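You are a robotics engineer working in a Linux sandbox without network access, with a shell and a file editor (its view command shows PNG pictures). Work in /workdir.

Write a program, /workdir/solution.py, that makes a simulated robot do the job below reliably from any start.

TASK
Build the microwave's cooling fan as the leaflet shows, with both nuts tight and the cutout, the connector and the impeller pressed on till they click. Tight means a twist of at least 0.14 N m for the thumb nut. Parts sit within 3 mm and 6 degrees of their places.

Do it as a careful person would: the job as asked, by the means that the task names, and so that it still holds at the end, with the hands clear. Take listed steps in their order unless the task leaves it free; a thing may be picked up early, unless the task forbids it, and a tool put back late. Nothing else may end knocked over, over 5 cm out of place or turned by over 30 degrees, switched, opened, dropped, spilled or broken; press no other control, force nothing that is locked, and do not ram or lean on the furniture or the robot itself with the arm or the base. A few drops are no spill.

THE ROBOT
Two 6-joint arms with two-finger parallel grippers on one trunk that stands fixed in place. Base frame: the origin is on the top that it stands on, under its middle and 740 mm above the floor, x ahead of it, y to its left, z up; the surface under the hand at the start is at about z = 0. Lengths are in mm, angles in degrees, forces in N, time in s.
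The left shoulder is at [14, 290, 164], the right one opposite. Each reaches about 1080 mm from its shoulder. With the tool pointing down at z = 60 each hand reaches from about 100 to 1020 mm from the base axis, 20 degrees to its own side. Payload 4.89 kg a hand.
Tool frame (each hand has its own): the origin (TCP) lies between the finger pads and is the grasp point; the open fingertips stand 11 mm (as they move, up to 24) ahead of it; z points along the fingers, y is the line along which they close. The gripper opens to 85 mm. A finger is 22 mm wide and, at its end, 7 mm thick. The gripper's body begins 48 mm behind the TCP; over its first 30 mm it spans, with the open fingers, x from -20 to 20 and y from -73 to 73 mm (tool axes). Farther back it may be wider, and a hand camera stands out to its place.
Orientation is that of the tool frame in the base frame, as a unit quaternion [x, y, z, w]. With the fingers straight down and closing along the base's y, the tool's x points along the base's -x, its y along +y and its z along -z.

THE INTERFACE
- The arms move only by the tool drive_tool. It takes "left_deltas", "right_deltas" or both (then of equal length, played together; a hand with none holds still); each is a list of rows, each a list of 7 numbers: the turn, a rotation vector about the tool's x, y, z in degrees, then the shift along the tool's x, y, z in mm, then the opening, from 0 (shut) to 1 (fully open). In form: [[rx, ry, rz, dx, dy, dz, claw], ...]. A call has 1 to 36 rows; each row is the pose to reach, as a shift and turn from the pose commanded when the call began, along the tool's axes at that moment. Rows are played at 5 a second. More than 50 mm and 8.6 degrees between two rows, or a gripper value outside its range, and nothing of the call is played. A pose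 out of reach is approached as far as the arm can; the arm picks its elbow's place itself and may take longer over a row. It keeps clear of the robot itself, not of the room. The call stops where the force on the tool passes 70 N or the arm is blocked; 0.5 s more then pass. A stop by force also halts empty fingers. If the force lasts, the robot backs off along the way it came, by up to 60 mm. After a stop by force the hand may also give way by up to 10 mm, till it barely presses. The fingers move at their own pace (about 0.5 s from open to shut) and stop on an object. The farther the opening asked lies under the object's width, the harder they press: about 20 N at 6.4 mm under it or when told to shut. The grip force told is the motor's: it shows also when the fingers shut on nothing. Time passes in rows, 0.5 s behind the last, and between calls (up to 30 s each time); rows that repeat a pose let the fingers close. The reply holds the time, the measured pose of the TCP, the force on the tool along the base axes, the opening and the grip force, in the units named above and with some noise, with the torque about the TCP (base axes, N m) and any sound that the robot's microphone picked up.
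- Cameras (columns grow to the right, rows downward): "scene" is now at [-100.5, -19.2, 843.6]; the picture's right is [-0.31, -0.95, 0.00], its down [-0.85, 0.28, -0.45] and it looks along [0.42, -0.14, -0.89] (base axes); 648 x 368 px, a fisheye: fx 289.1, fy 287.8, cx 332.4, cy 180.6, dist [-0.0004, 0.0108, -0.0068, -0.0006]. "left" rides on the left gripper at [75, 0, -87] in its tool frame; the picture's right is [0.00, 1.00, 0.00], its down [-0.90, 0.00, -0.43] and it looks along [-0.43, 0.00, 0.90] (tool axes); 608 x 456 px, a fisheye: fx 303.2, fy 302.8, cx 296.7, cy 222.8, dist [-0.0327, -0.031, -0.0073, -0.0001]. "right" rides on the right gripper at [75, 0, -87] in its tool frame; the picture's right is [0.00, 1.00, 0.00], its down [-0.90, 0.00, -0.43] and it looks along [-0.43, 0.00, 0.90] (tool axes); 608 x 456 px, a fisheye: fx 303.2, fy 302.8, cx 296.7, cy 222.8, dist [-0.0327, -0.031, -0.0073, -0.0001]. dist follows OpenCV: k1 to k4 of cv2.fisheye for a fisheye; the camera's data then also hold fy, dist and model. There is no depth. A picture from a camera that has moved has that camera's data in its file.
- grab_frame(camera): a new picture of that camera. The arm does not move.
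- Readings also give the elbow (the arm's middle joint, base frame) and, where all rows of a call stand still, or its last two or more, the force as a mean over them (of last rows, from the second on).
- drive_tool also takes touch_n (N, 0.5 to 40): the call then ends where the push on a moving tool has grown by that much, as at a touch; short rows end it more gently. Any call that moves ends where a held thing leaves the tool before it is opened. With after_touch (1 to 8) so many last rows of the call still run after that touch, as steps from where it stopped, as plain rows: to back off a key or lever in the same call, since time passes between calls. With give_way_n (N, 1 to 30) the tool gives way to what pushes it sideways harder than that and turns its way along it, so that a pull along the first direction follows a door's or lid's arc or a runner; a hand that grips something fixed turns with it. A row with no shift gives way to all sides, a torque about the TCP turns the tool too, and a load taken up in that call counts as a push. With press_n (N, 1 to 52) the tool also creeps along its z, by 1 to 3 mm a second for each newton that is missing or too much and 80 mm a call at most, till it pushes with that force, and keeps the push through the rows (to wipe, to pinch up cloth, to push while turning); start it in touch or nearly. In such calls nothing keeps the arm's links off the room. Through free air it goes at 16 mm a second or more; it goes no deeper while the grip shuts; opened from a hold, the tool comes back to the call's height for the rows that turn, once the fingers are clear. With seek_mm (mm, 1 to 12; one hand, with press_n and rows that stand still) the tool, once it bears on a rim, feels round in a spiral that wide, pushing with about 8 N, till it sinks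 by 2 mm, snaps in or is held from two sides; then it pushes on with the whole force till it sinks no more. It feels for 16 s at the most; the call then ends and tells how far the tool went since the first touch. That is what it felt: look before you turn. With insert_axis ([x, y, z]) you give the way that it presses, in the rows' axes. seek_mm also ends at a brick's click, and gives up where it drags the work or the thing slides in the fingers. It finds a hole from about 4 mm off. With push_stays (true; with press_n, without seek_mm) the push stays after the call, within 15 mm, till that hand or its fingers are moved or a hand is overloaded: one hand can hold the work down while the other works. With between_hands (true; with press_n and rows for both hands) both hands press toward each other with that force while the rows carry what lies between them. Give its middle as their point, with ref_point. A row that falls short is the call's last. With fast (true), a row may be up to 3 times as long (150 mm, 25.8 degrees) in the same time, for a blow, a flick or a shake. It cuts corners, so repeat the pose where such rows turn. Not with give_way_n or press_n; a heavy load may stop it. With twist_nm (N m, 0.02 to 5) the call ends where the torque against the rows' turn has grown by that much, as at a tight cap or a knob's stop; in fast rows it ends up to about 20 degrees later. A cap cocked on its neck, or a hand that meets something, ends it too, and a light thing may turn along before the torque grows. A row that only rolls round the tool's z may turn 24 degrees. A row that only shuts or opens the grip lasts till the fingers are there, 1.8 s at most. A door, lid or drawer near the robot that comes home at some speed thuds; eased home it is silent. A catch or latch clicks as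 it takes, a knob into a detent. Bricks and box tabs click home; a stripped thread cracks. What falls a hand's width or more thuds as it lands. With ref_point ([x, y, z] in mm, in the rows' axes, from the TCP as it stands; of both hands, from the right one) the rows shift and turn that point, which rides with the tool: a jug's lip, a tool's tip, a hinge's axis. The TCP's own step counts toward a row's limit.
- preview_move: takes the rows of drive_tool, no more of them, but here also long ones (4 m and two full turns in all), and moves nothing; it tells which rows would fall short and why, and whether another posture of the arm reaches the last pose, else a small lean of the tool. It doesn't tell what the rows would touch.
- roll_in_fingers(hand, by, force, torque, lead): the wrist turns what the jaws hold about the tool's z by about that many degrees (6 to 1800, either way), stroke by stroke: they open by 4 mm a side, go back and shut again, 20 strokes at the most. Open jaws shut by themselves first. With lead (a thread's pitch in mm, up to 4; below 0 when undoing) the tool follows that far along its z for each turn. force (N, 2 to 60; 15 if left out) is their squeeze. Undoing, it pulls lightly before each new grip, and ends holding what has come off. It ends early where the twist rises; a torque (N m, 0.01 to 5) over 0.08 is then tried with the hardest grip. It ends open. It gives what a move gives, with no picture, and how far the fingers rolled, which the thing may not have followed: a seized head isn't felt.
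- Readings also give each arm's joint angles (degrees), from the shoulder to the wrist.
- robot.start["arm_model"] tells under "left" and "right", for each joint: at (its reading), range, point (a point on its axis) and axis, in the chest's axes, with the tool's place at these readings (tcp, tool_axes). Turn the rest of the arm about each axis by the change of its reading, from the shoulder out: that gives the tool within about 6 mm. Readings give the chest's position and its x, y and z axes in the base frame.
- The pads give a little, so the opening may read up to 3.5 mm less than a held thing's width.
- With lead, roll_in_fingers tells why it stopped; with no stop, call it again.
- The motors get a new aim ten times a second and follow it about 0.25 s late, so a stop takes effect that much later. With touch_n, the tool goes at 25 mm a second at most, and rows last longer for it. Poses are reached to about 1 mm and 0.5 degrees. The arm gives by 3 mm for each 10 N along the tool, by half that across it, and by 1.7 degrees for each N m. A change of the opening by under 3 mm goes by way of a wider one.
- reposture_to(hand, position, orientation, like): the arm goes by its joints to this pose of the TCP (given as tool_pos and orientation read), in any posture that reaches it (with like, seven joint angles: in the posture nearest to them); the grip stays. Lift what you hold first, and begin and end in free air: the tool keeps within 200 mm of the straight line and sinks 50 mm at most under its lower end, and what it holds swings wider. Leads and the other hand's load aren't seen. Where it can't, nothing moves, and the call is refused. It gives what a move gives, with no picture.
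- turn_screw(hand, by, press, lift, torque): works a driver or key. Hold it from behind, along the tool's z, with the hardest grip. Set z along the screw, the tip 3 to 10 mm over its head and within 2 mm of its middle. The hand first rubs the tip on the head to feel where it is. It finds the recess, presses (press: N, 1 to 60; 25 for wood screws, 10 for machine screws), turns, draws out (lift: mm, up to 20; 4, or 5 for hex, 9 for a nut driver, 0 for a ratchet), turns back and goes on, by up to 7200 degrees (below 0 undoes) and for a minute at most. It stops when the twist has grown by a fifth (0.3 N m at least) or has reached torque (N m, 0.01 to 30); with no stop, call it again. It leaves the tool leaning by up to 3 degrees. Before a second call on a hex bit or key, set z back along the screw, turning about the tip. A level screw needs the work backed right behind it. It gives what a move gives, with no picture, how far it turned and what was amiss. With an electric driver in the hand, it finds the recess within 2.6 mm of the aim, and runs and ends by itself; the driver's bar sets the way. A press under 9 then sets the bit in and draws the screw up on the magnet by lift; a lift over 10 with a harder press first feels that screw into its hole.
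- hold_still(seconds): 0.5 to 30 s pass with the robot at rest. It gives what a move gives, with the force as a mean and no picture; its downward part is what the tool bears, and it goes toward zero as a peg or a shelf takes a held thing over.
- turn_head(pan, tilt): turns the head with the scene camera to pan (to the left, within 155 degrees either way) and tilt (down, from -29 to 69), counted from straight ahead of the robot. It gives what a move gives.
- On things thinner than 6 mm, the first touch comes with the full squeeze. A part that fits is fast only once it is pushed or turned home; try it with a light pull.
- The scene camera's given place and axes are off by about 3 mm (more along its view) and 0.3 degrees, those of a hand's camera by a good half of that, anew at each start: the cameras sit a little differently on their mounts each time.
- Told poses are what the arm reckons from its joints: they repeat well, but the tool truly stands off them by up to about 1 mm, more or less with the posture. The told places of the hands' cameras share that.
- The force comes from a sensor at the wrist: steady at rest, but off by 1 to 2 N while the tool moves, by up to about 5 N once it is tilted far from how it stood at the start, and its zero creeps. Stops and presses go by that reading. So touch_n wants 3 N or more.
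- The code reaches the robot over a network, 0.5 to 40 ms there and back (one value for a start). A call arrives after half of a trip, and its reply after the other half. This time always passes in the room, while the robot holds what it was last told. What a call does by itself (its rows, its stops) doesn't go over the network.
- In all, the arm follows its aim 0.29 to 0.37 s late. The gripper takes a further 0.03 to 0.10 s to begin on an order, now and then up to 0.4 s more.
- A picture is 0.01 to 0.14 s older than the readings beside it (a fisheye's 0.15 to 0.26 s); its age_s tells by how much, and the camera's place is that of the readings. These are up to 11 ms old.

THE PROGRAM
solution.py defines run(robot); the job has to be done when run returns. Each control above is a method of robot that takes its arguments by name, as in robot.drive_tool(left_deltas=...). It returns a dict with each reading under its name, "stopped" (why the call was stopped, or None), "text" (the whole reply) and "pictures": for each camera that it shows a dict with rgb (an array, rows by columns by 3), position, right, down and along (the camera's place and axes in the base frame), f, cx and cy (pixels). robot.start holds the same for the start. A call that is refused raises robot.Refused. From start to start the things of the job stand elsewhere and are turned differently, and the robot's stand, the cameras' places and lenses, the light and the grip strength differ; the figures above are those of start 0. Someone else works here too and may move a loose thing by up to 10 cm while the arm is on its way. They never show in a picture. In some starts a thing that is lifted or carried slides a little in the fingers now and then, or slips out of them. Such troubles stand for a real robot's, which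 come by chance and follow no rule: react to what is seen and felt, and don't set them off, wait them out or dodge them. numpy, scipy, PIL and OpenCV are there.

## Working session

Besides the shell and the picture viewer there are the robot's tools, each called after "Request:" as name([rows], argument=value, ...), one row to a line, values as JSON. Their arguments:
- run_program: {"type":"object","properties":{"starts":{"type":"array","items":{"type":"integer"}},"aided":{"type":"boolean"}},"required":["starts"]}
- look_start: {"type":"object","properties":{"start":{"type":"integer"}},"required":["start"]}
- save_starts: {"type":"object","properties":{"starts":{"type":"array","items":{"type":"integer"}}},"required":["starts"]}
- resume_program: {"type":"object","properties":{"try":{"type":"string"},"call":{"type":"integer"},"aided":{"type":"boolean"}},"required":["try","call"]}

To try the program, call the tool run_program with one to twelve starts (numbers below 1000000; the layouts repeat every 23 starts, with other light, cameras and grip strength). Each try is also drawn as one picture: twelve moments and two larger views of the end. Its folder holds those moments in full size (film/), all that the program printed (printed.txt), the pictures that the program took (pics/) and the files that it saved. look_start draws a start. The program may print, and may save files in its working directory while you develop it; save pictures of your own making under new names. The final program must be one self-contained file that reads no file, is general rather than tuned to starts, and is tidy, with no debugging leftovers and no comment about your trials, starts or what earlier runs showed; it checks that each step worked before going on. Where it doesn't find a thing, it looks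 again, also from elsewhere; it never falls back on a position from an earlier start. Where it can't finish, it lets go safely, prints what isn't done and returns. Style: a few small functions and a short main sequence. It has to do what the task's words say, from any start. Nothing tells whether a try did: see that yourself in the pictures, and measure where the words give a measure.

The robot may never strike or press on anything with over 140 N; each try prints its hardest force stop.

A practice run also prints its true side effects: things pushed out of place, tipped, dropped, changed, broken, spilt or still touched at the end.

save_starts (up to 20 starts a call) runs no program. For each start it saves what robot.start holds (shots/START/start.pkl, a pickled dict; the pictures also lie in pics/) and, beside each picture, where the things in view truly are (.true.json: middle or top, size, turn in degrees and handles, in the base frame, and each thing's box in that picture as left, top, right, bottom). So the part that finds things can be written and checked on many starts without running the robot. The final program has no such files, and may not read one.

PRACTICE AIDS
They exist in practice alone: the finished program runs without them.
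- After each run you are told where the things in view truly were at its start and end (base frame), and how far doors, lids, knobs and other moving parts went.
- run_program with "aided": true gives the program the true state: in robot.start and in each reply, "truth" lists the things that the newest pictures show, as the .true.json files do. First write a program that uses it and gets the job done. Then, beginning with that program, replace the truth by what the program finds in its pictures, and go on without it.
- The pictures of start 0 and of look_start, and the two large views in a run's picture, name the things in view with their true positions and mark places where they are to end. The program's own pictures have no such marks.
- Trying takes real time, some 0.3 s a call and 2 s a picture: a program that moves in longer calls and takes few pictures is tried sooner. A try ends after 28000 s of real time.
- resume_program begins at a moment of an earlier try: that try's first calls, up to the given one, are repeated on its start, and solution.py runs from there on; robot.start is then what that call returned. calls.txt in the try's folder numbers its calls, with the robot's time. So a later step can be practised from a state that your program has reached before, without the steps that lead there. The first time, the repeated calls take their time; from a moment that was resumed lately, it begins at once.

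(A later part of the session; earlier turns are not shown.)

```bash
cd /workdir; cat src/a_geom.py src/b_edges.py src/c_parts.py
```

```text
"""Builds the microwave's cooling fan with two arms, guided by the hand cameras and by touch."""
import collections
import contextlib
import functools
import itertools

import cv2
import numpy as np
from scipy import ndimage
from scipy.spatial import KDTree
from scipy.spatial.transform import Rotation

# ---------------------------------------------------------------- poses (4 x 4 matrices, mm and degrees)


def pose(at=(0, 0, 0), yaw=0.0, turn=None):
    """The pose at a point, turned about z by yaw, or by the rotation vector turn."""
    T = np.eye(4)
    T[:3, :3] = cv2.Rodrigues(np.radians((0, 0, yaw) if turn is None else turn))[0]
    T[:3, 3] = at
    return T


DOWN = pose(turn=(0, 180, 0))
inv = np.linalg.inv
norm = np.linalg.norm


def apply(T, points):
    return np.asarray(points, float) @ T[:3, :3].T + T[:3, 3]


def shifted(T, x=0.0, y=0.0, z=0.0):
    return pose((x, y, z)) @ T


def turn_of(T):
    return Rotation.from_matrix(T[:3, :3]).as_rotvec(degrees=True)


def yaw_of(T):
    return np.degrees(np.arctan2(-T[0, 1], T[1, 1]))


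def bearing(way):
    return np.degrees(np.arctan2(way[1], way[0]))


def tilt_of(T):
    return np.degrees(np.arccos(np.clip(T[2, 2], -1, 1)))


def wrap(angle, period=360):
    return (angle + period / 2) % period - period / 2


def unit(angle):
    return np.stack([np.cos(np.radians(angle)), np.sin(np.radians(angle)), 0 * np.asarray(angle)], -1)


# ---------------------------------------------------------------- shapes and their fit to pictures


class Shape:
    """A thing made of upright tubes (x, y, inner radius, outer radius, z0, z1), boxes
    (x0, x1, y0, y1, z0, z1) and further lines, with points along its edges."""

    def __init__(self, tubes=(), boxes=(), lines=(), step=1.5, sheets=()):
        self.tubes, self.boxes, self.step = tubes, boxes, step
        lines = list(lines)
        for x, y, inner, outer, z0, z1 in tubes:
            lines += [circle(x, y, outer, z0), circle(x, y, outer, z1)] + [circle(x, y, inner, z1)] * bool(inner)
        for x0, x1, y0, y1, z0, z1 in boxes:
            lines += [oblong(x0, x1, y0, y1, z) for z in (z0, z1)]
            lines += [[(x, y, z0), (x, y, z1)] for x in (x0, x1) for y in (y0, y1)]
        self.points, self.tangents = self.sample(lines)
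        self.size = norm(np.ptp(self.points, axis=0))
        low, high = self.points.min(0), self.points.max(0)
        self.middle = np.r_[self.points[:, :2].mean(0), (low[2] + high[2]) / 2]
        grid = np.mgrid[tuple(slice(a + 0.1, b, 3) for a, b in zip(low, high))].reshape(3, -1).T
        self.cloud = np.vstack([self.points, *sheets, grid[self.holds(grid, 0) & ~self.holds(grid, -3)]])

    def sample(self, lines):
        points, tangents = [np.zeros((0, 3))], [np.zeros((0, 3))]
        for line in map(np.array, lines):
            run = np.r_[0, np.cumsum(norm(np.diff(line, axis=0), axis=1))]
            count = max(int(run[-1] / self.step + 0.37), 1)
            at = (np.arange(count) + 0.5) * run[-1] / count
            a, b = (np.stack([np.interp(at + d, run, c) for c in line.T], 1) for d in (-0.05, 0.05))
            points.append((a + b) / 2)
            tangents.append((b - a) * 10)
        return np.vstack(points), np.vstack(tangents)

    def holds(self, points, margin=-0.25):
        """Which points lie within the shape, grown by the margin."""
        x, y, z = np.moveaxis(points, -1, 0)
        hit = np.zeros(x.shape, bool)
        for cx, cy, inner, outer, z0, z1 in self.tubes:
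            r = np.hypot(x - cx, y - cy)
            hit |= (r < outer + margin) & (r > inner - margin - (inner == 0)) & (z > z0 - margin) & (z < z1 + margin)
        for x0, x1, y0, y1, z0, z1 in self.boxes:
            hit |= ((x > x0 - margin) & (x < x1 + margin) & (y > y0 - margin) & (y < y1 + margin)
                    & (z > z0 - margin) & (z < z1 + margin))
        return hit

    def hides(self, points, eye):
        """Which points the shape hides from the eye."""
        way = eye - points
        way /= norm(way, axis=1, keepdims=True)
        return self.holds(points[:, None] + way[:, None] * (np.linspace(0, 1, 48) ** 2 * self.size)[:, None]).any(1)

    def edges(self, eye):
        """Points and tangents of all edges, with the tubes' outlines as the eye sees them."""
        lines = []
        for x, y, _, r, z0, z1 in self.tubes:
            toward = np.degrees(np.arctan2(eye[1] - y, eye[0] - x))
            spread = np.degrees(np.arccos(min(r / (np.hypot(eye[0] - x, eye[1] - y) + 1e-6), 1)))
            lines += [[r * unit(toward + s) + (x, y, z) for z in (z0, z1)] for s in (spread, -spread)]
        points, tangents = self.sample(lines)
        return np.vstack([self.points, points]), np.vstack([self.tangents, tangents])


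class Turned(Shape):
    """A shape at the pose T."""

    def __init__(self, shape, T):
        self.shape, self.T, self.size = shape, T, shape.size
        self.points, self.cloud, self.middle = (apply(T, points) for points in (shape.points, shape.cloud, shape.middle))

    def holds(self, points):
        return self.shape.holds(apply(inv(self.T), points))

    def edges(self, eye):
        points, tangents = self.shape.edges(apply(inv(self.T), eye))
        return apply(self.T, points), tangents @ self.T[:3, :3].T


def circle(x, y, r, z, start=0, end=360):
    return r * unit(np.linspace(start, end, 73)) + (x, y, z)


def oblong(x0, x1, y0, y1, z):
    return [(x0, y0, z), (x1, y0, z), (x1, y1, z), (x0, y1, z), (x0, y0, z)]


def fingertip(opening):
    """How far the fingertips stand ahead of the tool's origin."""
    return np.sqrt(57.15 ** 2 - (opening / 2 - 4.9) ** 2) - 32.8


def gripper_boxes(opening):
    """Boxes round the pads, the fingers, their links and the palm, in the tool frame."""
    y, tip = opening / 2, fingertip(opening)
    half = [(11, y, y + 7.5, tip - 38, tip), (11, y + 7, y + 14, tip - 45, tip - 18), (14, y, y + 32, tip - 58, tip - 33),
            (20, y / 2, y / 2 + 50, -62, tip - 50), (24, 0, 60, -80, -48)]
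    return [(-x, x, *sorted((s * y0, s * y1)), z0, z1) for x, y0, y1, z0, z1 in half for s in (1, -1)]


def corners(box):
    return np.array([(x, y, z) for x in box[:2] for y in box[2:4] for z in box[4:]], float)


class View:
    """A fisheye picture with the camera's pose and a mask of the pixels that the gripper leaves free."""

    def __init__(self, picture, mount=np.eye(4), tool=None, opening=0):
        self.lens = {key: picture[key] for key in ("f", "fy", "cx", "cy", "dist")}
        self.image = cv2.GaussianBlur(picture["rgb"].astype(np.float32), (0, 0), 0.6)
        axes = Rotation.from_matrix(np.stack([picture[key] for key in ("right", "down", "along")], 1))
        self.told = pose(picture["position"], turn=axes.as_rotvec(degrees=True))
        self.camera = self.told @ mount
        self.free = np.zeros(self.image.shape[:2], np.uint8)
        cv2.circle(self.free, (int(picture["cx"]), int(picture["cy"])), int(0.47 * self.free.shape[1]), 1, -1)
        self.free[:3] = self.free[-3:] = 0
        if tool is not None:
            self.free[-50:] = 0
            for box in gripper_boxes(opening):
                hull = cv2.convexHull(self.pixels(apply(tool, corners(box))).round().astype(np.int32))
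                cv2.fillConvexPoly(self.free, hull, 0)

    def grain(self):
        """For each pixel: how clear an edge runs there, with the doubled angle of its normal."""
        slope = np.stack(np.gradient(self.image, axis=(1, 0)), -1)
        grain = doubled(slope).sum(2) / ((slope ** 2).sum((2, 3))[..., None] + 6 ** 2)
        return cv2.GaussianBlur(grain * self.free[..., None], (0, 0), 1.0)

    def bend(self, angle):
        return np.polyval([*self.lens["dist"][::-1], 1], angle ** 2)

    def pixels(self, points):
        x, y, z = np.moveaxis(apply(inv(self.camera), points), -1, 0)
        r = np.hypot(x, y) + 1e-9
        angle = np.minimum(np.arctan2(r, z), 1.4)
        scale = angle * self.bend(angle) / r
        lens = self.lens
        return np.stack([lens["cx"] + lens["f"] * scale * x, lens["cy"] + lens["fy"] * scale * y], -1)

    def rays(self, pixels):
        lens = self.lens
        xy = (np.asarray(pixels, float) - (lens["cx"], lens["cy"])) / (lens["f"], lens["fy"])
        angle = r = norm(xy, axis=-1, keepdims=True) + 1e-9
        for _ in range(10):
            angle = r / self.bend(np.minimum(angle, 1.2))
        return np.concatenate([xy * np.sin(angle) / r, np.cos(angle)], -1) @ self.camera[:3, :3].T

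    def sees(self, pixels):
        return read(self.free, pixels, cv2.INTER_NEAREST) > 0


def read(image, pixels, how=cv2.INTER_LINEAR):
    """The image's values at a list or a table of pixels."""
    table = pixels.astype(np.float32).reshape(len(pixels), -1, 2)
    return cv2.remap(image, table, None, how).reshape(pixels.shape[:-1] + image.shape[2:])


def doubled(ways):
    x, y = ways[..., 0], ways[..., 1]
    return np.stack([x * x - y * y, 2 * x * y], -1)


def seek_edges(image, pixels, normals, reach):
    """For each pixel: how far along its normal the likeliest edge lies, and how clear that is (0 to 1)."""
    steps = np.arange(-reach - 1, reach + 1.01, 0.5)
    across = pixels[:, None] + steps[:, None] * normals[:, None]
    along = normals[:, None, ::-1] * (1, -1)
    profile = sum(read(image, across + d * along, cv2.INTER_CUBIC) for d in (-1, 0, 1)) / 3
    slope = norm(profile[:, 2:] - profile[:, :-2], axis=2)
    before, here, after, steps = slope[:, :-2], slope[:, 1:-1], slope[:, 2:], steps[2:-2]
    merit = ((here >= before) & (here > after)) * np.sqrt(here) * np.exp(-(steps / reach) ** 2)
    best = np.arange(len(pixels)), merit.argmax(1)
    a, b, c = before[best], here[best], after[best]
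    found = merit[best] > 0
    offset = steps[best[1]] + 0.25 * (a - c) / np.minimum(a - 2 * b + c, -1e-6)
    return found * offset, found * b ** 2 / (b ** 2 + 8 ** 2)


def outline(shape, T, view, covers=()):
    """The shape's edge points that the view shows, their pixels, the pixels' slopes by the points, and the normals."""
    eye = view.camera[:3, 3]
    points, tangents = shape.edges(apply(inv(T), eye))
    shown = view.sees(view.pixels(apply(T, points)))
    for cover, at in [(shape, T), *covers]:
        shown[shown] = ~cover.hides(apply(inv(at) @ T, points[shown]), apply(inv(at), eye))
    points, tangents = apply(T, points[shown]), tangents[shown] @ T[:3, :3].T
    pixels = view.pixels(points)
    slopes = np.stack([view.pixels(points + 0.01 * axis) - pixels for axis in np.eye(3)], 2) / 0.01
    along = np.einsum("nij,nj->ni", slopes, tangents)
    return points, pixels, slopes, along[:, ::-1] * (1, -1) / (norm(along, axis=1, keepdims=True) + 1e-9)


def scan(shape, poses, views, span, count=3, covers=()):
    """Shifts each of the poses about over the table, by up to the span; returns those that meet the most edges."""
    shifts = np.mgrid[-span:span + 1, -span:span + 1, :1].reshape(3, -1).T
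    scores = np.zeros((len(poses), len(shifts)))
    for (k, T), view in itertools.product(enumerate(poses), views):
        _, pixels, slopes, normals = outline(shape, T, view, covers)
        if len(pixels):
            grain = read(view.grain, pixels[:, None] + shifts @ slopes.transpose(0, 2, 1))
            scores[k] += np.einsum("nsk,nk->s", grain, doubled(normals)) / max(len(pixels), 20)
    cube = scores.reshape(len(poses), 2 * span + 1, -1)
    peaks = np.where(cube == ndimage.maximum_filter(cube, (1, 3, 3)), cube, -9).ravel().argsort()[::-1][:count]
    return [shifted(poses[peak // len(shifts)], *shifts[peak % len(shifts)]) for peak in peaks]


def edge_terms(shape, T, view, reach, covers):
    """Edge offsets in one view, their weights, and their slopes by a motion of the thing and of the camera."""
    points, pixels, slopes, normals = outline(shape, T, view, covers)
    if not len(points):
        return np.zeros(0), np.zeros(0), np.zeros((0, 12))
    offsets, weights = seek_edges(view.image, pixels, normals, reach)
    pull = np.einsum("ni,nij->nj", normals, slopes)

    def by_motion(frame):
        local = pull @ frame[:3, :3]
        return np.hstack([local, np.radians(np.cross(apply(inv(frame), points), local))])

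    return offsets, weights, np.hstack([by_motion(T), -by_motion(view.camera)])


def fit(shape, T, views, spread, reaches=(6, 4, 3, 2, 1.5, 1.5), covers=(), pivot=np.eye(4)):
    """Moves the pose T till the shape's edges lie on those in the views; returns it with the share of edges met.
    The spread tells how far it may shift and turn in the frame T @ pivot. With six figures more, the views'
    cameras are corrected on their mount too."""
    stiffness = 1 / np.r_[spread, np.zeros(12 - len(spread))].clip(1e-4) ** 2
    total, lever = np.zeros(12), np.eye(12)
    back = inv(pivot)[:3, :3]
    lever[:3, :3] = lever[3:6, 3:6] = back.T
    lever[:3, 3:6] = np.radians(np.cross(pivot[:3, 3], back).T)
    for reach in reaches:
        offsets, weights, slopes = map(np.concatenate, zip(*(edge_terms(shape, T, v, reach, covers) for v in views)))
        slopes, step = slopes @ lever, np.zeros(12)
        for _ in range(4):
            trust = weights / (1 + ((offsets - slopes @ step) / (0.3 * reach)) ** 2) ** 2
            step = np.linalg.solve(slopes.T @ (slopes * trust[:, None]) + np.diag(stiffness),
                                   slopes.T @ (trust * offsets) - stiffness * total)
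        total += step
        T = T @ pivot @ pose(step[:3], turn=step[3:6]) @ inv(pivot)
        for view in views if len(spread) > 6 else ():
            view.camera = view.camera @ pose(step[6:9], turn=step[9:])
    return T, np.sum(weights * (abs(offsets) < 1)) / max(len(offsets), 20)


def share_met(shape, T, view):
    return fit(shape, T, [view], (0.5, 0.5, 0.5), (2, 1.5))[1]


# ---------------------------------------------------------------- the fan's parts, each with its origin under its axis

PLATE_OUTLINE = np.vstack([circle(x, y, 8.2, 20, a, a + 90) for x, y, a in
                           ((57.8, 61.8, 0), (-69.8, 61.8, 90), (-69.8, -61.8, 180), (57.8, -61.8, 270))] + [[(66, 61.8, 20)]])
BASE = Shape(boxes=[(-86.8, 74.8, -84.6, 84.6, 0, 17.5), (34.4, 48.1, -15.8, 15.8, 20, 31)], lines=[PLATE_OUTLINE], step=3)
BRIDGE = Shape([(0, 0, 7.3, 12.5, 0, 8), (0, 30, 2.8, 8, 4, 8), (0, -30, 2.8, 8, 4, 8)],
               [(-7, 7, 10, 26.5, 4, 8), (-7, 7, -26.5, -10, 4, 8)])
BRIDGE_BACK = Shape([(0, 0, 3, 12.5, 0, 8), (30, 0, 2.8, 8, 0, 4), (-30, 0, 2.8, 8, 0, 4)],
                    [(10, 26.5, -7, 7, 0, 4), (-26.5, -10, -7, 7, 0, 4)])
BUSH = Shape([(0, 0, 2.6, 7, 0, 11.6)], step=1)
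SPACER = Shape([(0, 0, 2.7, 6, 0, 11.6)], step=1)
STATOR = Shape(boxes=[(-22, 50, -38, 38, 0, 16), (25.3, 56.3, 22.4, 25, -8.5, 23.7), (25.3, 56.3, -25, -22.4, -8.5, 23.7),
                      (27, 54, -22.6, 22.6, -6, 23.7), (29.7, 52.5, 2.5, 20.5, 23.7, 28), (29.7, 52.5, -20.5, -2.5, 23.7, 28)],
               lines=[circle(0, 0, 15.7, 16), circle(0, 30, 2.85, 16), circle(0, -30, 2.85, 16),
                      oblong(31.8, 50.4, 4.6, 18.4, 28), oblong(31.8, 50.4, -18.4, -4.6, 28)], step=2)
ROTOR = Shape([(0, 0, 0, 2.5, 0, 76), (0, 0, 0, 14.4, 17, 33.2), (0, 0, 0, 7.3, 33.2, 43)])
NUT = Shape([(0, 0, 2.9, 10.5, 6.1, 15), (0, 0, 0, 5, 0, 6.1)], step=1)
NUT_BACK = Shape([(0, 0, 0, 10.5, 0, 8.7), (0, 0, 2.7, 5, 8.7, 15)], step=1)
CUTOUT = Shape(boxes=[(-9, 9, -6.5, 6.5, 0, 16.7)], lines=[circle(0, 0, 4.5, 17.8)], step=1)
CONNECTOR = Shape(boxes=[(-9, 9, -6.7, 6.7, 0, 17.2), (8.9, 15, -2, 2, 12, 15)], step=1)
BLADE = [r * unit(angle) + (0, 0, z) for r, angle, z in
         ((13, -28, 14.2), (46.5, -27.1, 14.3), (56.3, -13.6, 17.8), (56.3, 13.6, 24.8), (46.5, 27.1, 28.1), (13, 28, 28))]
IMPELLER = Shape([(0, 0, 0, 12.9, 12, 40), (0, 0, 0, 4.6, 0, 12)],
                 lines=[apply(pose(yaw=yaw), BLADE) for yaw in range(0, 360, 72)], step=2,
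                 sheets=[np.linspace(*apply(pose(yaw=yaw), [a, b]), 12) for yaw in range(0, 360, 72) for k in (0, 1)
                         for a, b in np.linspace((BLADE[k], BLADE[5 - k]), (BLADE[k + 1], BLADE[4 - k]), 10 - 7 * k)])
LEGS = 66.6 * unit(np.array([180, 60, -60]))
SHROUD = Shape([(0, 0, 58.7, 61.5, 78, 104)] + [(x, y, 0, 6.5, 0, 104) for x, y, _ in LEGS], step=3)


FIXTURE = Shape([(0, y, 0, 2.5, 20, 83) for y in (30, -30)] + [(x, y, 0, 2.5, 20, 33) for x, y, _ in LEGS],
                [(-87, 75, -85, 85, 15, 20), (34, 48, -16, 16, 20, 31), (44, 75, -115, -85, 0, 21), (-13, 13, -107, 107, 4, 9)],
                [oblong(-87, 75, -85, 85, z) for z in (0, 5, 10)], step=3)
FITTINGS = np.vstack([FIXTURE.cloud[FIXTURE.cloud[:, 2] > 21.5]] + [circle(x, y, 3, 21) for x in (54, -66) for y in (58, -58)])
LEAFLET = Shape(lines=[[(s / 2, -218, s * 0.866), (s / 2, 218, s * 0.866)] for s in range(0, 310, 6)], step=6)
LEAFLET_EDGE = Shape(lines=[[(40, -210, 69), (0, -210, 0), (0, 210, 0), (40, 210, 69)]], step=4)
POSTS = [Shape(lines=[circle(x, y, r, z) for z in range(0, 200, 5)], step=5)
         for x, y, r in ((60, 420, 76), (60, -420, 76), (0, 0, 55))]

THING, GREY, BLACK, GOLD, RED, WOOD, EDGE = range(7)


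def lying(shape, tilt=0, roll=0, z=0, yaw=0):
    """The shape rolled about its axis, tipped about y, turned, and laid on the height z with its middle over the origin."""
    T = pose(yaw=yaw) @ pose(turn=(0, tilt, 0)) @ pose(yaw=roll)
    return shifted(T, *-apply(T, shape.middle)[:2], z - apply(T, shape.points)[:, 2].min())


# A way to take a part: the point that the fingertips reach down to, the tool's yaw, the width between the pads, a cost,
# and how far the tool may lean. A rough grip, which only serves to move the part, has the width that the fingers pass.
Grip = collections.namedtuple("Grip", "point yaw width cost rough lean", defaults=[0, 0, 45])


class Kind:
    """A sort of part: how many there are, its shape, the turn after which it looks the same (0 if it is round),
    the weights of its colours, its grips, how far the tool may lean to fit it, the ways it may lie
    (tilt, roll, height), and its red spots."""

    def __init__(self, name, count, shape, period, colours, grips, lean, rests=((0, 0, 0),), red=()):
        self.name, self.count, self.shape, self.period, self.colours = name, count, shape, period, colours
        self.grips, self.lean, self.red = grips, lean, np.reshape(red, (-1, 3))
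        self.rests = [lying(shape, *rest) for rest in rests]
        self.spins = [pose(yaw=yaw) for yaw in range(0, 360, period or 15)]
        self.large, self.stride = shape.size > 90, min(600 / shape.size, 15)
        self.upright, self.falls, self.put = self, [], self.rests[0]

    def may_fall(self, shape, rest, period, width, flip, point=(0, 0, 1.8)):
        """Adds a way to lie after a fall, as a kind of its own that is put down tipped by the flip, nearer to upright."""
        shape = Turned(shape, lying(shape, *rest))
        fall = Kind(self.name, 0, shape, period, self.colours, [Grip(point, yaw, width, 0, width, 60) for yaw in (0, 180)], 0)
        fall.upright, fall.put = self, lying(shape, flip, z=6)
        self.falls.append(fall)


def askew(point, yaw, width, off, span):
    return [Grip(point, yaw + turn, width, abs(turn) / 4, span) for turn in (off, -off)]


def round_grips(z, width):
    """Grips on a small round part: in the middle of the pads, or near their edge."""
    return [Grip((x, 0, z), 0, width, abs(x), lean=15 if x else 45) for x in (0, 5, -5)]


bridge = Kind("bearing bridge", 2, BRIDGE, 180, {GREY: 1, BLACK: 0.6},
              [Grip((0, 0, 1.8), 90, 25)]
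              + [grip for off, span in ((22, 28), (45, 44), (66, 72)) for grip in askew((0, 0, 1.8), 90, 25, off, span)], 15)
bush = Kind("bronze bush", 2, BUSH, 0, {THING: 0.6, GOLD: 0.7, RED: -0.3}, round_grips(6.5, 14), 30)
spacer = Kind("nylon spacer", 4, SPACER, 0, {GREY: 1, GOLD: -1}, round_grips(3, 12), 45)
stator = Kind("stator", 1, STATOR, 360, {THING: 0.7, GOLD: -1, WOOD: -0.3},
              [Grip((18, 0, z), yaw, 76, z - 3) for yaw in (0, 180) for z in (3, 8)]
              + [Grip((17, 0, 7), yaw, 78.5, 10, 78.5) for yaw in (90, -90)], 0,
              [(-10, 0, 0), (0, 0, 10)], [(x, y, 26) for x in (31, 41, 51) for y in (4, 19)])
rotor = Kind("rotor", 1, ROTOR, 0, {GREY: 1, BLACK: 0.5}, [Grip((0, 0, 35.5), 0, 14.6, lean=30), Grip((0, 0, 46), 0, 5, 6)], 45,
             [(0, 0, 0), (0, 0, 10), (90, 0, 0)])
nut = Kind("thumb nut", 2, NUT, 0, {THING: 0.7, GOLD: 0.4, RED: -1, BLACK: -0.5, WOOD: -0.4},
           [Grip((0, 0, 8.5), 0, 20), Grip((5, 0, 1.8), 0, 20, 1, 20)], 0)
connector = Kind("motor connector", 1, CONNECTOR, 360, {BLACK: 1.1, GREY: 0.8},
                 [grip for yaw in (0, 180) for grip in (Grip((0, 0, 7), yaw, 13), *askew((0, 0, 7), yaw, 13, 25, 20))], 15)
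cutout = Kind("thermal cutout", 1, CUTOUT, 180, {THING: 0.4, RED: 1},
              [Grip((0, 0, 7), 90, 18), Grip((0, 0, 7), 0, 13, 5), *askew((0, 0, 7), 0, 13, 30, 21)], 15)
impeller = Kind("impeller", 1, IMPELLER, 72, {GOLD: 0.6, THING: 0.5, WOOD: -0.3}, [Grip((0, 0, 31), yaw, 26) for yaw in (0, 24, 48)], 15,
                [(0, 0, 0), (0, 0, 10)])
shroud = Kind("fan shroud", 1, SHROUD, 120, {BLACK: 1.2, GREY: 0.4},
              [Grip(60.1 * unit(angle) + (0, 0, 95.5), angle + yaw, 2.5, abs(angle) / 10)
               for angle in (0, 15, -15, 30, -30) for yaw in (90, -90)], 15, [(0, 0, 0), (78, 0, 0), (78, 60, 0)])
KINDS = [impeller, stator, shroud, bridge, rotor, cutout, nut, connector, bush, spacer]

bridge.may_fall(BRIDGE_BACK, [0], 180, 25, -110, (-2, 0, 1.8))
bush.may_fall(BUSH, [90], 180, 14, -75)
spacer.may_fall(SPACER, [90], 180, 12, -75)
nut.may_fall(NUT, [90], 360, 20, -90, (5, 0, 4))
nut.may_fall(NUT_BACK, [0], 0, 20, -90)
cutout.may_fall(CUTOUT, [90], 360, 13, -90, (2, 0, 3))
cutout.may_fall(CUTOUT, [90, 90], 360, 18, -90, (2, 0, 3))
cutout.may_fall(CUTOUT, [180], 180, 13, -90, (2, 0, 3))
connector.may_fall(CONNECTOR, [90, 180], 360, 13, -90, (2, 0, 3))
connector.may_fall(CONNECTOR, [180, 180], 360, 13, -90, (2, 0, 3))
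connector.may_fall(CONNECTOR, [90, 90, 0, -90], 360, 17.5, -90, (1, 0, 3))
connector.may_fall(CONNECTOR, [90, -90, 0, 90], 360, 17.5, -90, (1, 0, 3))


class Part:
    """One part: its pose, how surely it was seen, the width by which it is held, and grasps that failed on it."""

    def __init__(self, kind, T, score=0.0, width=0.0, moved=False):
        self.kind, self.T, self.score, self.width = kind, T, score, width
        self.failed, self.moved = [], moved

    @property
    def cloud(self):
        return apply(self.T, self.kind.shape.cloud)

    @property
    def middle(self):
        return apply(self.T, self.kind.shape.middle)

    def failures(self, tool):
        return sum(norm(turn_of(inv(T) @ tool)) < 20 for T in self.failed)
```

```bash
cd /workdir; cat src/d_find.py src/e_hand.py
```

```text
# ---------------------------------------------------------------- finding things by their colours

CELL = 2.5
LEVELS = (0, 10, 20)  # the heights of the mat, of the wooden rests and of the base
TABLE = (-20, 700, -860, 720)


def colours(view):
    """For each pixel, how far it is of each colour, judged against the mat. What is not mat is THING."""
    shades = np.log(view.image + 8)
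    pixels = np.stack(np.mgrid[:shades.shape[1]:6, :shades.shape[0]:6], -1).reshape(-1, 2)
    sample = read(shades, pixels[view.sees(pixels) & (view.rays(pixels)[:, 2] < -0.6)])
    green = 2 * sample[:, 1] - sample[:, 0] - sample[:, 2]
    red, light, blue = np.moveaxis(shades - np.median(sample[green > np.percentile(green, 90) - 0.1], 0), -1, 0)
    red, blue = red - light, blue - light

    def ramp(value, start, end):
        return np.clip((value - start) / (end - start), 0, 1)

    thing = np.max([ramp(red + blue, 0.04, 0.17), ramp(red, 0.08, 0.2), ramp(red, 0.03, 0.1) * ramp(light, 0.25, 0.45)], 0)
    plain = thing * ramp(red - blue, 0.35, 0.15)
    black = plain * ramp(light, -0.25, -0.55)
    gold = ramp(blue, -0.2, -0.45) * thing
    ruby = ramp(red + blue, 0.35, 0.65)
    wood = ramp(red, 0.2, 0.3) * (1 - ruby) * ramp(blue, -0.5, -0.35)
    return np.dstack([thing, plain - black, black, gold, ruby, wood, norm(view.grain, axis=2)])


class Map:
    """The colours that several views show at the points of a grid over the table, level by level."""

    def __init__(self, views, window=TABLE):
        self.views, self.colours = views, [(255 * colours(view)).astype(np.uint8) for view in views]
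        self.masks = [cv2.erode(view.free, np.ones((13, 13))) for view in views]
        x, y = np.mgrid[window[0]:window[1]:CELL, window[2]:window[3]:CELL]
        self.grid, self.allowed, self.levels = np.dstack([x, y, 0 * x]), np.ones(x.shape, bool), {}

    def hide(self, cloud):
        """Leaves out the pixels that this cloud covers."""
        for view, mask in zip(self.views, self.masks):
            spots = np.zeros_like(mask)
            pixels = view.pixels(cloud).astype(int)
            pixels = pixels[((pixels >= 0) & (pixels < mask.shape[::-1])).all(1)]
            spots[pixels[:, 1], pixels[:, 0]] = 1
            size = int(2400 / np.percentile(norm(cloud - view.camera[:3, 3], axis=1), 20)) | 1
            mask[cv2.dilate(spots, np.ones((size, size))) > 0] = 0
        self.levels = {}

    def level(self, z):
        """Each colour at this height, as a mean over the views that look down on it."""
        z = max(6 * round(z / 6), 6)
        if z not in self.levels:
            total, weights = np.zeros((*self.allowed.shape, 7), np.float32), np.full((*self.allowed.shape, 1), 1e-3)
            for view, image, mask in zip(self.views, self.colours, self.masks):
                x, y, height = view.camera[:3, 3] - (0, 0, z)
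                steep = height / np.sqrt((self.grid[:, :1, 0] - x) ** 2 + (self.grid[:1, :, 1] - y) ** 2 + height ** 2) - 0.5
                for box in ndimage.find_objects((steep > 0) * 1):
                    pixels = view.pixels(self.grid[box] + (0, 0, z))
                    weight = read(mask, pixels, cv2.INTER_NEAREST) * (steep[box].clip(0) * 500 / height) ** 2
                    total[box] += read(image, pixels) * weight[..., None].astype(np.float32)
                    weights[box] += weight[..., None]
            self.levels[z] = np.pad(np.moveaxis(total / weights, 2, 0).astype(np.uint8), ((0, 0), (100, 100), (100, 100)))
        return self.levels[z]

    def mean(self, points, weights):
        """For each cell: the weighted colours at the points, shifted to that cell, on average."""
        (rows, columns), sums = self.allowed.shape, np.zeros((len(weights), *self.allowed.shape), np.uint16)
        for (x, y, z), (total, colour) in itertools.product(points, list(zip(sums, weights))):
            i, j = 100 + round(x / CELL), 100 + round(y / CELL)
            total += self.level(z)[colour, i:i + rows, j:j + columns]
        return sum(total * np.float32(weight / 255 / max(len(points), 1)) for total, weight in zip(sums, weights.values()))

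    def search(self, cloud, weights, yaws, count, red=np.zeros((0, 3))):
        """The best places and yaws for a cloud of these colours with bare mat or wood around it, as (score, pose)."""
        inside, outside = marks(cloud)
        around = {EDGE: -1} if EDGE in weights else {THING: -0.3} if len(red) else {THING: -0.8, WOOD: 0.6}
        terms = (inside, weights), (red, {RED: 1}), (outside, around)
        best, turn, found = np.full(self.allowed.shape, -9.0), np.zeros(self.allowed.shape), []
        for yaw in yaws:
            score = sum(self.mean(apply(pose(yaw=yaw), points), wanted) for points, wanted in terms)
            better = self.allowed & (score > best)
            best[better], turn[better] = score[better], yaw
        for _ in range(count):
            cell = np.unravel_index(best.argmax(), best.shape)
            found.append((best[cell], pose(self.grid[cell], turn[cell])))
            best[norm(self.grid - self.grid[cell], axis=2) < 15] = -9
        return found

    def patches(self, colour, height):
        """Points at this height over all cells of this colour."""
        return self.grid[self.mean([(0, 0, 6)], {colour: 1}) > 0.6] + (0, 0, height)


def spread_out(points, count):
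    """So many of the points, each as far as may be from the others."""
    picked, gaps = [], norm(points - points.mean(0), axis=1)
    for _ in range(count):
        picked.append(points[gaps.argmax()])
        gaps = np.minimum(gaps, norm(points - picked[-1], axis=1)) if len(picked) > 1 else norm(points - picked[0], axis=1)
    return np.array(picked)


def marks(cloud):
    """Some points a little within the cloud, and some a little beside it."""
    tree, flat = KDTree(cloud), KDTree(cloud[:, :2])
    inside = np.array([cloud[near].mean(0) for near in tree.query_ball_point(spread_out(cloud, 32), 8)])
    around = np.vstack([inside + 14 * unit(angle) for angle in range(0, 360, 30)])
    return inside, spread_out(around[flat.query(around[:, :2])[0] > 7], 32)


def nearest(views, T, count=3):
    """The views that show the pose best."""
    seeing = [view for view in views if view.sees(view.pixels(T[None, :3, 3]))[0]]
    return sorted(seeing, key=lambda view: norm(view.camera[:3, 3] - T[:3, 3]))[:count]


def settle(kind, T, views):
    """Fits a part that lies close to the pose T to the views; returns the pose and the share of edges met."""
    shape = kind.shape
    if kind.large or tilt_of(T) > 45:
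        return max((fit(shape, T, views, (4, 4, 4, 5, 5, 5), (*wide, 4, 3, 2, 1.5, 1.5), pivot=pose(shape.middle))
                    for wide in ((), (12, 9, 6))), key=lambda pair: pair[1])
    T, share = fit(shape, T, views, (3, 3, 0, 0, 0, 10 * bool(kind.period)), (4, 3, 2, 1.5))
    return T, share - 0.003 * T[2, 3]


def best_fit(kind, T, views):
    """Finds a part within some mm of the pose T, however it is turned; returns the pose and the share of edges met."""
    views, shape = nearest(views, T), kind.shape
    if not views:
        return T, 0.0
    middle = pose(apply(T, shape.middle))
    turns = [pose(yaw=yaw) for yaw in np.arange(0, kind.period or 1, kind.stride)]
    poses = [middle @ turn @ inv(middle) @ T if kind.period == 360 else T @ turn for turn in turns]
    if tilt_of(T) > 45:
        poses = [middle @ pose(yaw=yaw) @ inv(middle) @ start for start in poses[::3] for yaw in (-8, 0, 8, 172, 180, 188)]
    elif not kind.large:
        poses = [shifted(start, z=level - T[2, 3]) for start in poses for level in LEVELS]
    return max((settle(kind, start, views) for start in [T, *scan(shape, poses, views, 10)]), key=lambda pair: pair[1])


def recognise(kind, T, views, upset):
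    """The part near the pose T; if its sort is among the upset ones, in whichever way it lies."""
    parts = [Part(way, *best_fit(way, T, views)) for way in [kind.upright, *kind.upright.falls * (kind.upright in upset)]]
    return max(parts, key=lambda part: part.score + 0.02 * (part.kind is kind) + 0.03 * (part.kind is kind.upright))


def candidates(kind, chart, wanted, upset, on_base=False):
    """Parts of this kind that the chart may show; the search ends once as many as are wanted are beyond doubt.
    On the base, a part shows by its edges rather than by its colour."""
    guesses, found, weights = [], [], {EDGE: 2} if on_base else kind.colours
    for rest in [shifted(rest, z=LEVELS[-1] * on_base) for rest in kind.rests]:
        period = kind.period if tilt_of(rest) < 45 else 360
        yaws = np.arange(0, period or 1, max(kind.stride, 6))
        guesses += [(score, T @ rest) for score, T in
                    chart.search(apply(rest, kind.shape.cloud), weights, yaws, wanted + 8, apply(rest, kind.red))]
    for score, T in sorted(guesses, key=lambda guess: -guess[0]):
        if score > 0.12 and sum(part.score > 1.4 for part in distinct(found)) < wanted:
            found.append(recognise(kind, T, chart.views, upset))
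            found[-1].score += min(score, 0.7)
    return found


def distinct(parts):
    """The surest part at each place, the surest of all first."""
    kept = []
    for part in sorted(parts, key=lambda part: -part.score):
        if all(norm(other.middle - part.middle) > 13 for other in kept):
            kept.append(part)
    return kept


def identify(chart, wanted, fixture, upset):
    """Finds the wanted parts ({kind: how many}) in the chart: the large ones first, and then what the others hid."""
    found, small = [], [cutout, nut, connector, bush, spacer]
    for kinds, least in (([impeller], 1), ([stator], 1.1), ([shroud], 0.85), ([bridge], 1.1), ([rotor], 1.1), (small, 1.1),
                         ([bridge, rotor, *small], 1)):
        if shroud in kinds:
            chart.hide(fixture)
        for part in distinct([part for kind in kinds if wanted[kind] for part in candidates(kind, chart, wanted[kind], upset)]):
            if part.score > least and wanted[part.kind.upright]:
                wanted[part.kind.upright] -= 1
                found.append(part)
                chart.hide(part.cloud)
    return found


def fit_base(T, views):
    """Finds the bolted base within some mm of the pose T; returns the pose and the share of edges met."""
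    starts = scan(BASE, [T @ pose(yaw=yaw) for yaw in range(-4, 5)], views, 14)
    return max((fit(BASE, start, views, (3, 3, 3, 0, 0, 2), (4, 3, 2)) for start in starts), key=lambda pair: pair[1])


def fit_mount(T, views):
    """From views all round the base: its pose, the correction of the camera's mount, and the share of edges met."""
    seen, before = [fit_base(T, [view])[0] for view in views], views[0].camera
    T = pose(np.mean(seen, 0)[:3, 3] * (1, 1, 0), np.median([yaw_of(S) for S in seen]))
    shift = np.mean([(T - S)[:3, 3] @ view.camera[:3, :3] for S, view in zip(seen, views)], 0)
    for view in views:
        view.camera = view.camera @ pose(shift)
    T, share = fit(BASE, T, views, (3, 3, 0, 0, 0, 1, 2, 2, 2, 0.25, 0.25, 0.25), (4, 3, 2, 2, 1.5, 1.5))
    return T, inv(before) @ views[0].camera, share


def find_fixture(views):
    chart = Map(views, (120, 480, -420, 420))
    guesses = chart.search(FIXTURE.cloud[FIXTURE.cloud[:, 2] < 25], {GREY: 1, BLACK: 1}, np.arange(-42, 43, 3), 2)
    return max((fit_base(T, nearest(views, T)) for _, T in guesses), key=lambda pair: pair[1])


def find_leaflet(views):
    """The pose of the leaflet's lower edge, which lies beyond the base."""
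    chart = Map(views)
    chart.allowed = abs(chart.grid[..., 0] - 510) < 100
    T = chart.search(LEAFLET.cloud[LEAFLET.cloud[:, 2] < 40], {THING: 1}, np.arange(-30, 31, 2), 1)[0][1]
    return scan(LEAFLET_EDGE, [T @ pose(yaw=yaw) for yaw in np.arange(-2, 2.1, 0.5)], views, 28, 1)[0]


# ---------------------------------------------------------------- room to move

BODY = [(-42, 42, -42, 42, -190, -80), (40, 100, -28, 28, -120, -66), (-60, 60, -60, 60, -305, -180)]
MARGINS = (1, 2, 4, 8, 14)


def skin(box, step):
    """Points all over the faces of a box."""
    grid = np.stack(np.meshgrid(*(np.linspace(a, b, int((b - a) / step) + 2) for a, b in zip(box[::2], box[1::2]))), -1)
    return grid[((grid == box[::2]) | (grid == box[1::2])).any(-1)]


@functools.lru_cache(None)
def hand_points(opening):
    """Points on the fingertips, and on the rest of the hand, in the tool frame."""
    boxes = gripper_boxes(opening)
    return (np.vstack([skin(box, 3.5) for box in boxes[:4]]),
            np.vstack([skin(box, 8) for box in boxes[4:]] + [skin(box, 14) for box in BODY]))


def placed(poses, points):
    """The points at each of the poses."""
    poses = np.array(poses)
    return points @ poses[:, :3, :3].transpose(0, 2, 1) + poses[:, None, :3, 3]


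class Relief:
    """The heights of what stands on the table, in cells of 1 mm, grown sideways by each of the margins."""

    def __init__(self, points):
        heights = np.zeros((TABLE[1] - TABLE[0], TABLE[3] - TABLE[2]), np.int16)
        self.last = np.array(heights.shape) - 1
        np.maximum.at(heights, self.cells(points), points[:, 2].round().astype(np.int16))
        self.grown = {}
        for margin, more in zip(MARGINS, np.diff(MARGINS, prepend=0)):
            disc = cv2.getStructuringElement(cv2.MORPH_ELLIPSE, (2 * more + 1,) * 2)
            heights = self.grown[margin] = cv2.dilate(heights, disc)

    def cells(self, points):
        return tuple(np.rint(points[..., k] - TABLE[2 * k]).astype(int).clip(0, self.last[k]) for k in (0, 1))

    def depth(self, points, margin, floor=0):
        """How deep the points lie under the relief at the worst."""
        return (np.maximum(self.grown[margin][self.cells(points)], floor) - points[..., 2]).max(-1)

    def room(self, tools, opening):
        """For each tool pose: the widest margin that the hand keeps there, or 0 if it does not fit."""
        tips, rest = (placed(tools, points) for points in hand_points(round(opening)))
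        return np.max([margin * ((self.depth(tips, margin) < -0.4) & (self.depth(rest, wider) < -4))
                       for margin, wider in zip(MARGINS, (4, 8, 14, 14))], 0)


# ---------------------------------------------------------------- the hands

OFFSET = 133.3  # how far the wrist stands to the side of the plane in which an arm folds
WRIST = (0, 0, -242)  # the wrist's centre in the tool frame
SHOULDER = np.array([(x, y, 160 - np.sqrt(62 ** 2 - x * x)) for x in range(-60, 61, 8) for y in range(80, 205, 8)])
FOREARM = np.array([(x, y, -np.sqrt(50 ** 2 - x * x)) for x in range(-48, 49, 16) for y in range(-50, 190, 16)])


class Trouble(Exception):
    """A step did not work out."""


def line(A, B, step=42.0):
    """Poses from A to B along a straight line, no farther apart than a row may be."""
    shift, turn = B[:3, 3] - A[:3, 3], turn_of(inv(A) @ B)
    count = int(max(norm(shift) / step, norm(turn) / 8.2)) + 1
    return [shifted(A @ pose(turn=turn * k / count), *(shift * k / count)) for k in range(1, count + 1)]


def through(poses, step=48.0):
    return [T for A, B in zip(poses, poses[1:]) for T in line(A, B, step)]


def thinned(poses, count):
    return poses[::-1][::(len(poses) - 1) // count + 1][::-1]


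class Hand:
    """One arm with its gripper and its camera. The pose of its load is kept in the tool frame."""

    def __init__(self, robot, name):
        self.robot, self.name = robot, name
        self.side = 1 if name == "left" else -1
        self.foot = np.array(robot.start["arm_model"][name]["point"][0][:2])
        self.home = self.tool_at([35 * self.side, 560, 640, 0, 0, 0, 0])
        self.mount = np.eye(4)
        self.base = self.load = None
        self.clicked = False
        self.note(robot.start)
        self.aim = self.opening

    def note(self, reply):
        turn = Rotation.from_quat(reply[self.name + "_orientation"]).as_rotvec(degrees=True)
        self.tool = pose(reply[self.name + "_tool_pos"], turn=turn)
        self.opening = reply[self.name + "_opening"]
        self.clicked |= any(sound in str(reply.get("heard")) for sound in ("snap", "click"))
        return reply

    def rows(self, poses):
        deltas = [inv(self.tool) @ T for T in poses]
        claw = np.clip(self.aim / 85, 0, 1)
        return np.array([[*turn_of(D), *D[:3, 3], claw] for D in deltas])

    def drive(self, poses, opening=None, **options):
        """Plays the poses; tells whether the hand got through them all."""
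        self.aim = self.aim if opening is None else opening
        for k in range(0, len(poses), 36):
            rows = self.rows(poses[k:k + 36]).tolist()
            reply = self.note(self.robot.drive_tool(**{self.name + "_deltas": rows}, **options))
            if reply["stopped"] or "out of reach" in reply["text"]:
                return False
        return True

    def move(self, goal, step=42.0, **options):
        return self.drive(line(self.tool, goal, step), **options)

    def grip(self, opening):
        self.drive([self.tool] * 2, opening)

    def press(self, force, **options):
        """Pushes straight down, however the tool leans."""
        self.drive([self.tool] * 3, press_n=force, insert_axis=(-self.tool[2, :3]).tolist(), **options)

    def can_reach(self, poses):
        rows = self.rows(thinned(poses, 36))
        for last, turn in zip(rows[:, :3], rows[1:, :3]):
            if norm(turn - last) > 180:
                turn *= 1 - 360 / norm(turn)
        return "every row is in reach" in self.robot.preview_move(**{self.name + "_deltas": rows.tolist()})["text"]

    def look(self):
        self.note(self.robot.hold_still(seconds=0.5))
        return View(self.robot.grab_frame(camera=self.name)["pictures"][self.name], self.mount, self.tool, self.opening)

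    def stance(self, T):
        """A tool pose as the arm's heading, the wrist's reach and height, its roll, and the tool's lean."""
        x, y, z = apply(T, WRIST) - (*self.foot, 0)
        reach = np.sqrt(max(x * x + y * y - OFFSET ** 2, 1))
        heading = np.degrees(np.arctan2(y, x) + self.side * np.arctan2(OFFSET, reach))
        heading = wrap(heading - 30 * self.side) + 30 * self.side
        yaw = yaw_of(T)
        return np.array([heading, reach, z, wrap(yaw - heading), *turn_of(pose(yaw=-yaw) @ T @ DOWN)])

    def tool_at(self, stance):
        heading, reach, z, roll, *lean = stance
        wrist = (*self.foot, z) + reach * unit(heading) + OFFSET * unit(heading - 90 * self.side)
        return pose(wrist, heading + roll) @ pose(turn=lean) @ DOWN @ inv(pose(WRIST))

    def sweep(self, A, B):
        """Poses from A to B that swing round the arm's foot and keep the wrist off its stops."""
        a, b = self.stance(A), self.stance(B)
        fine = [self.tool_at(a + f * (b - a)) for f in np.linspace(0, 1, 9)]
        steps = [inv(P) @ Q for P, Q in zip(fine, fine[1:])]
        count = int(8 * max(max(norm(D[:3, 3]) / 40, norm(turn_of(D)) / 7.8) for D in steps)) + 1
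        return [self.tool_at(a + k / count * (b - a)) for k in range(count + 1)]

    def shoulder_clears(self, heading, relief):
        """Whether the shoulder's housing passes over everything as the arm turns to this heading."""
        turns = [pose((*self.foot, 0), yaw) for yaw in np.linspace(0, heading, 6)]
        return relief.depth(placed(turns, SHOULDER * (1, -self.side, 1)), 4).max() < 0

    def forearm(self, T):
        """Points under the wrist's housing and the forearm's end."""
        heading = self.stance(T)[0]
        link = np.cross(unit(heading + 90), T[:3, 2])
        return apply(pose(apply(T, WRIST) + 100 * link / norm(link), heading), FOREARM * (1, self.side, 1))

    def gap(self, T):
        """How far the fingertips, fully open, would stand from the axis of the arm's foot."""
        return norm(apply(T, [(0, 47, 5), (0, -47, 5)])[:, :2] - self.foot, axis=1).min()

    def up(self, T):
        """The way to rise by 1 mm: straight up, but back along the tool where the arm's foot is near."""
        return np.r_[T[:2, 2] / T[2, 2] * np.clip((170 - self.gap(T)) / 30, 0, 1), 1]

    def raised(self, poses, relief, floor=20):
        """The poses, raised till the hand and its load pass well over everything."""
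        points = [*hand_points(round(self.aim)), *hand_points(round(self.opening))] + ([self.load.cloud] if self.load else [])
        for _ in range(2):
            cloud = np.hstack([placed(poses, np.vstack(points)), [self.forearm(T) for T in poses]])
            lifts = (relief.depth(cloud, 14, floor) + 18).clip(0)
            poses = [shifted(T, *(lift * self.up(T))) for T, lift in zip(poses, ndimage.maximum_filter1d(lifts, 3))]
        return poses

    def above(self, T, relief):
        return self.raised([T], relief)[0]

    def route(self, start, goal, relief):
        """Poses that rise from the start, swing over the goal and sink to it. An empty hand goes high on a long way."""
        floor = 105 if norm(goal[:2, 3] - start[:2, 3]) > 80 and not self.load else 20
        return through([start, *self.raised(self.sweep(start, goal), relief, floor), goal])

    def travel(self, goal, relief):
        """Goes over everything to the goal; the fingers change their opening only once they are clear."""
        aim = self.aim
        if not self.load and abs(aim - self.opening) > 4:
            self.move(self.above(self.tool, relief), opening=self.opening)
        self.aim = aim
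        arrived = self.drive(self.route(self.tool, goal, relief))
        self.check_load()
        if not arrived:
            raise Trouble(f"the {self.name} arm did not get through")

    def carry(self, goal, relief):
        """Takes the load over the goal and lets it down to there, gently."""
        self.travel(self.above(goal, relief), relief)
        self.move(goal, step=5, touch_n=8)
        self.check_load()

    def look_from(self, goal, relief):
        self.travel(self.above(goal, relief), relief)
        return self.look()

    def check_load(self):
        if self.load and self.opening < 1.2:
            lost, self.load = Part(self.load.kind, self.tool @ self.load.T), None
            self.move(shifted(self.tool, *(35 * self.up(self.tool))), step=10)
            raise Lost(lost, "has slipped from the fingers")

    def let_go(self, width):
        """Opens the fingers a little wider than this and draws them up."""
        self.grip(min(width + 7, 85))
        self.load = None
        self.drive(line(self.tool, shifted(self.tool, z=20), 7))


class Lost(Trouble):
    """A part is no longer where it was thought to be."""

    def __init__(self, part, what):
        super().__init__(f"a {part.kind.name} {what}")
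        self.part = part
```

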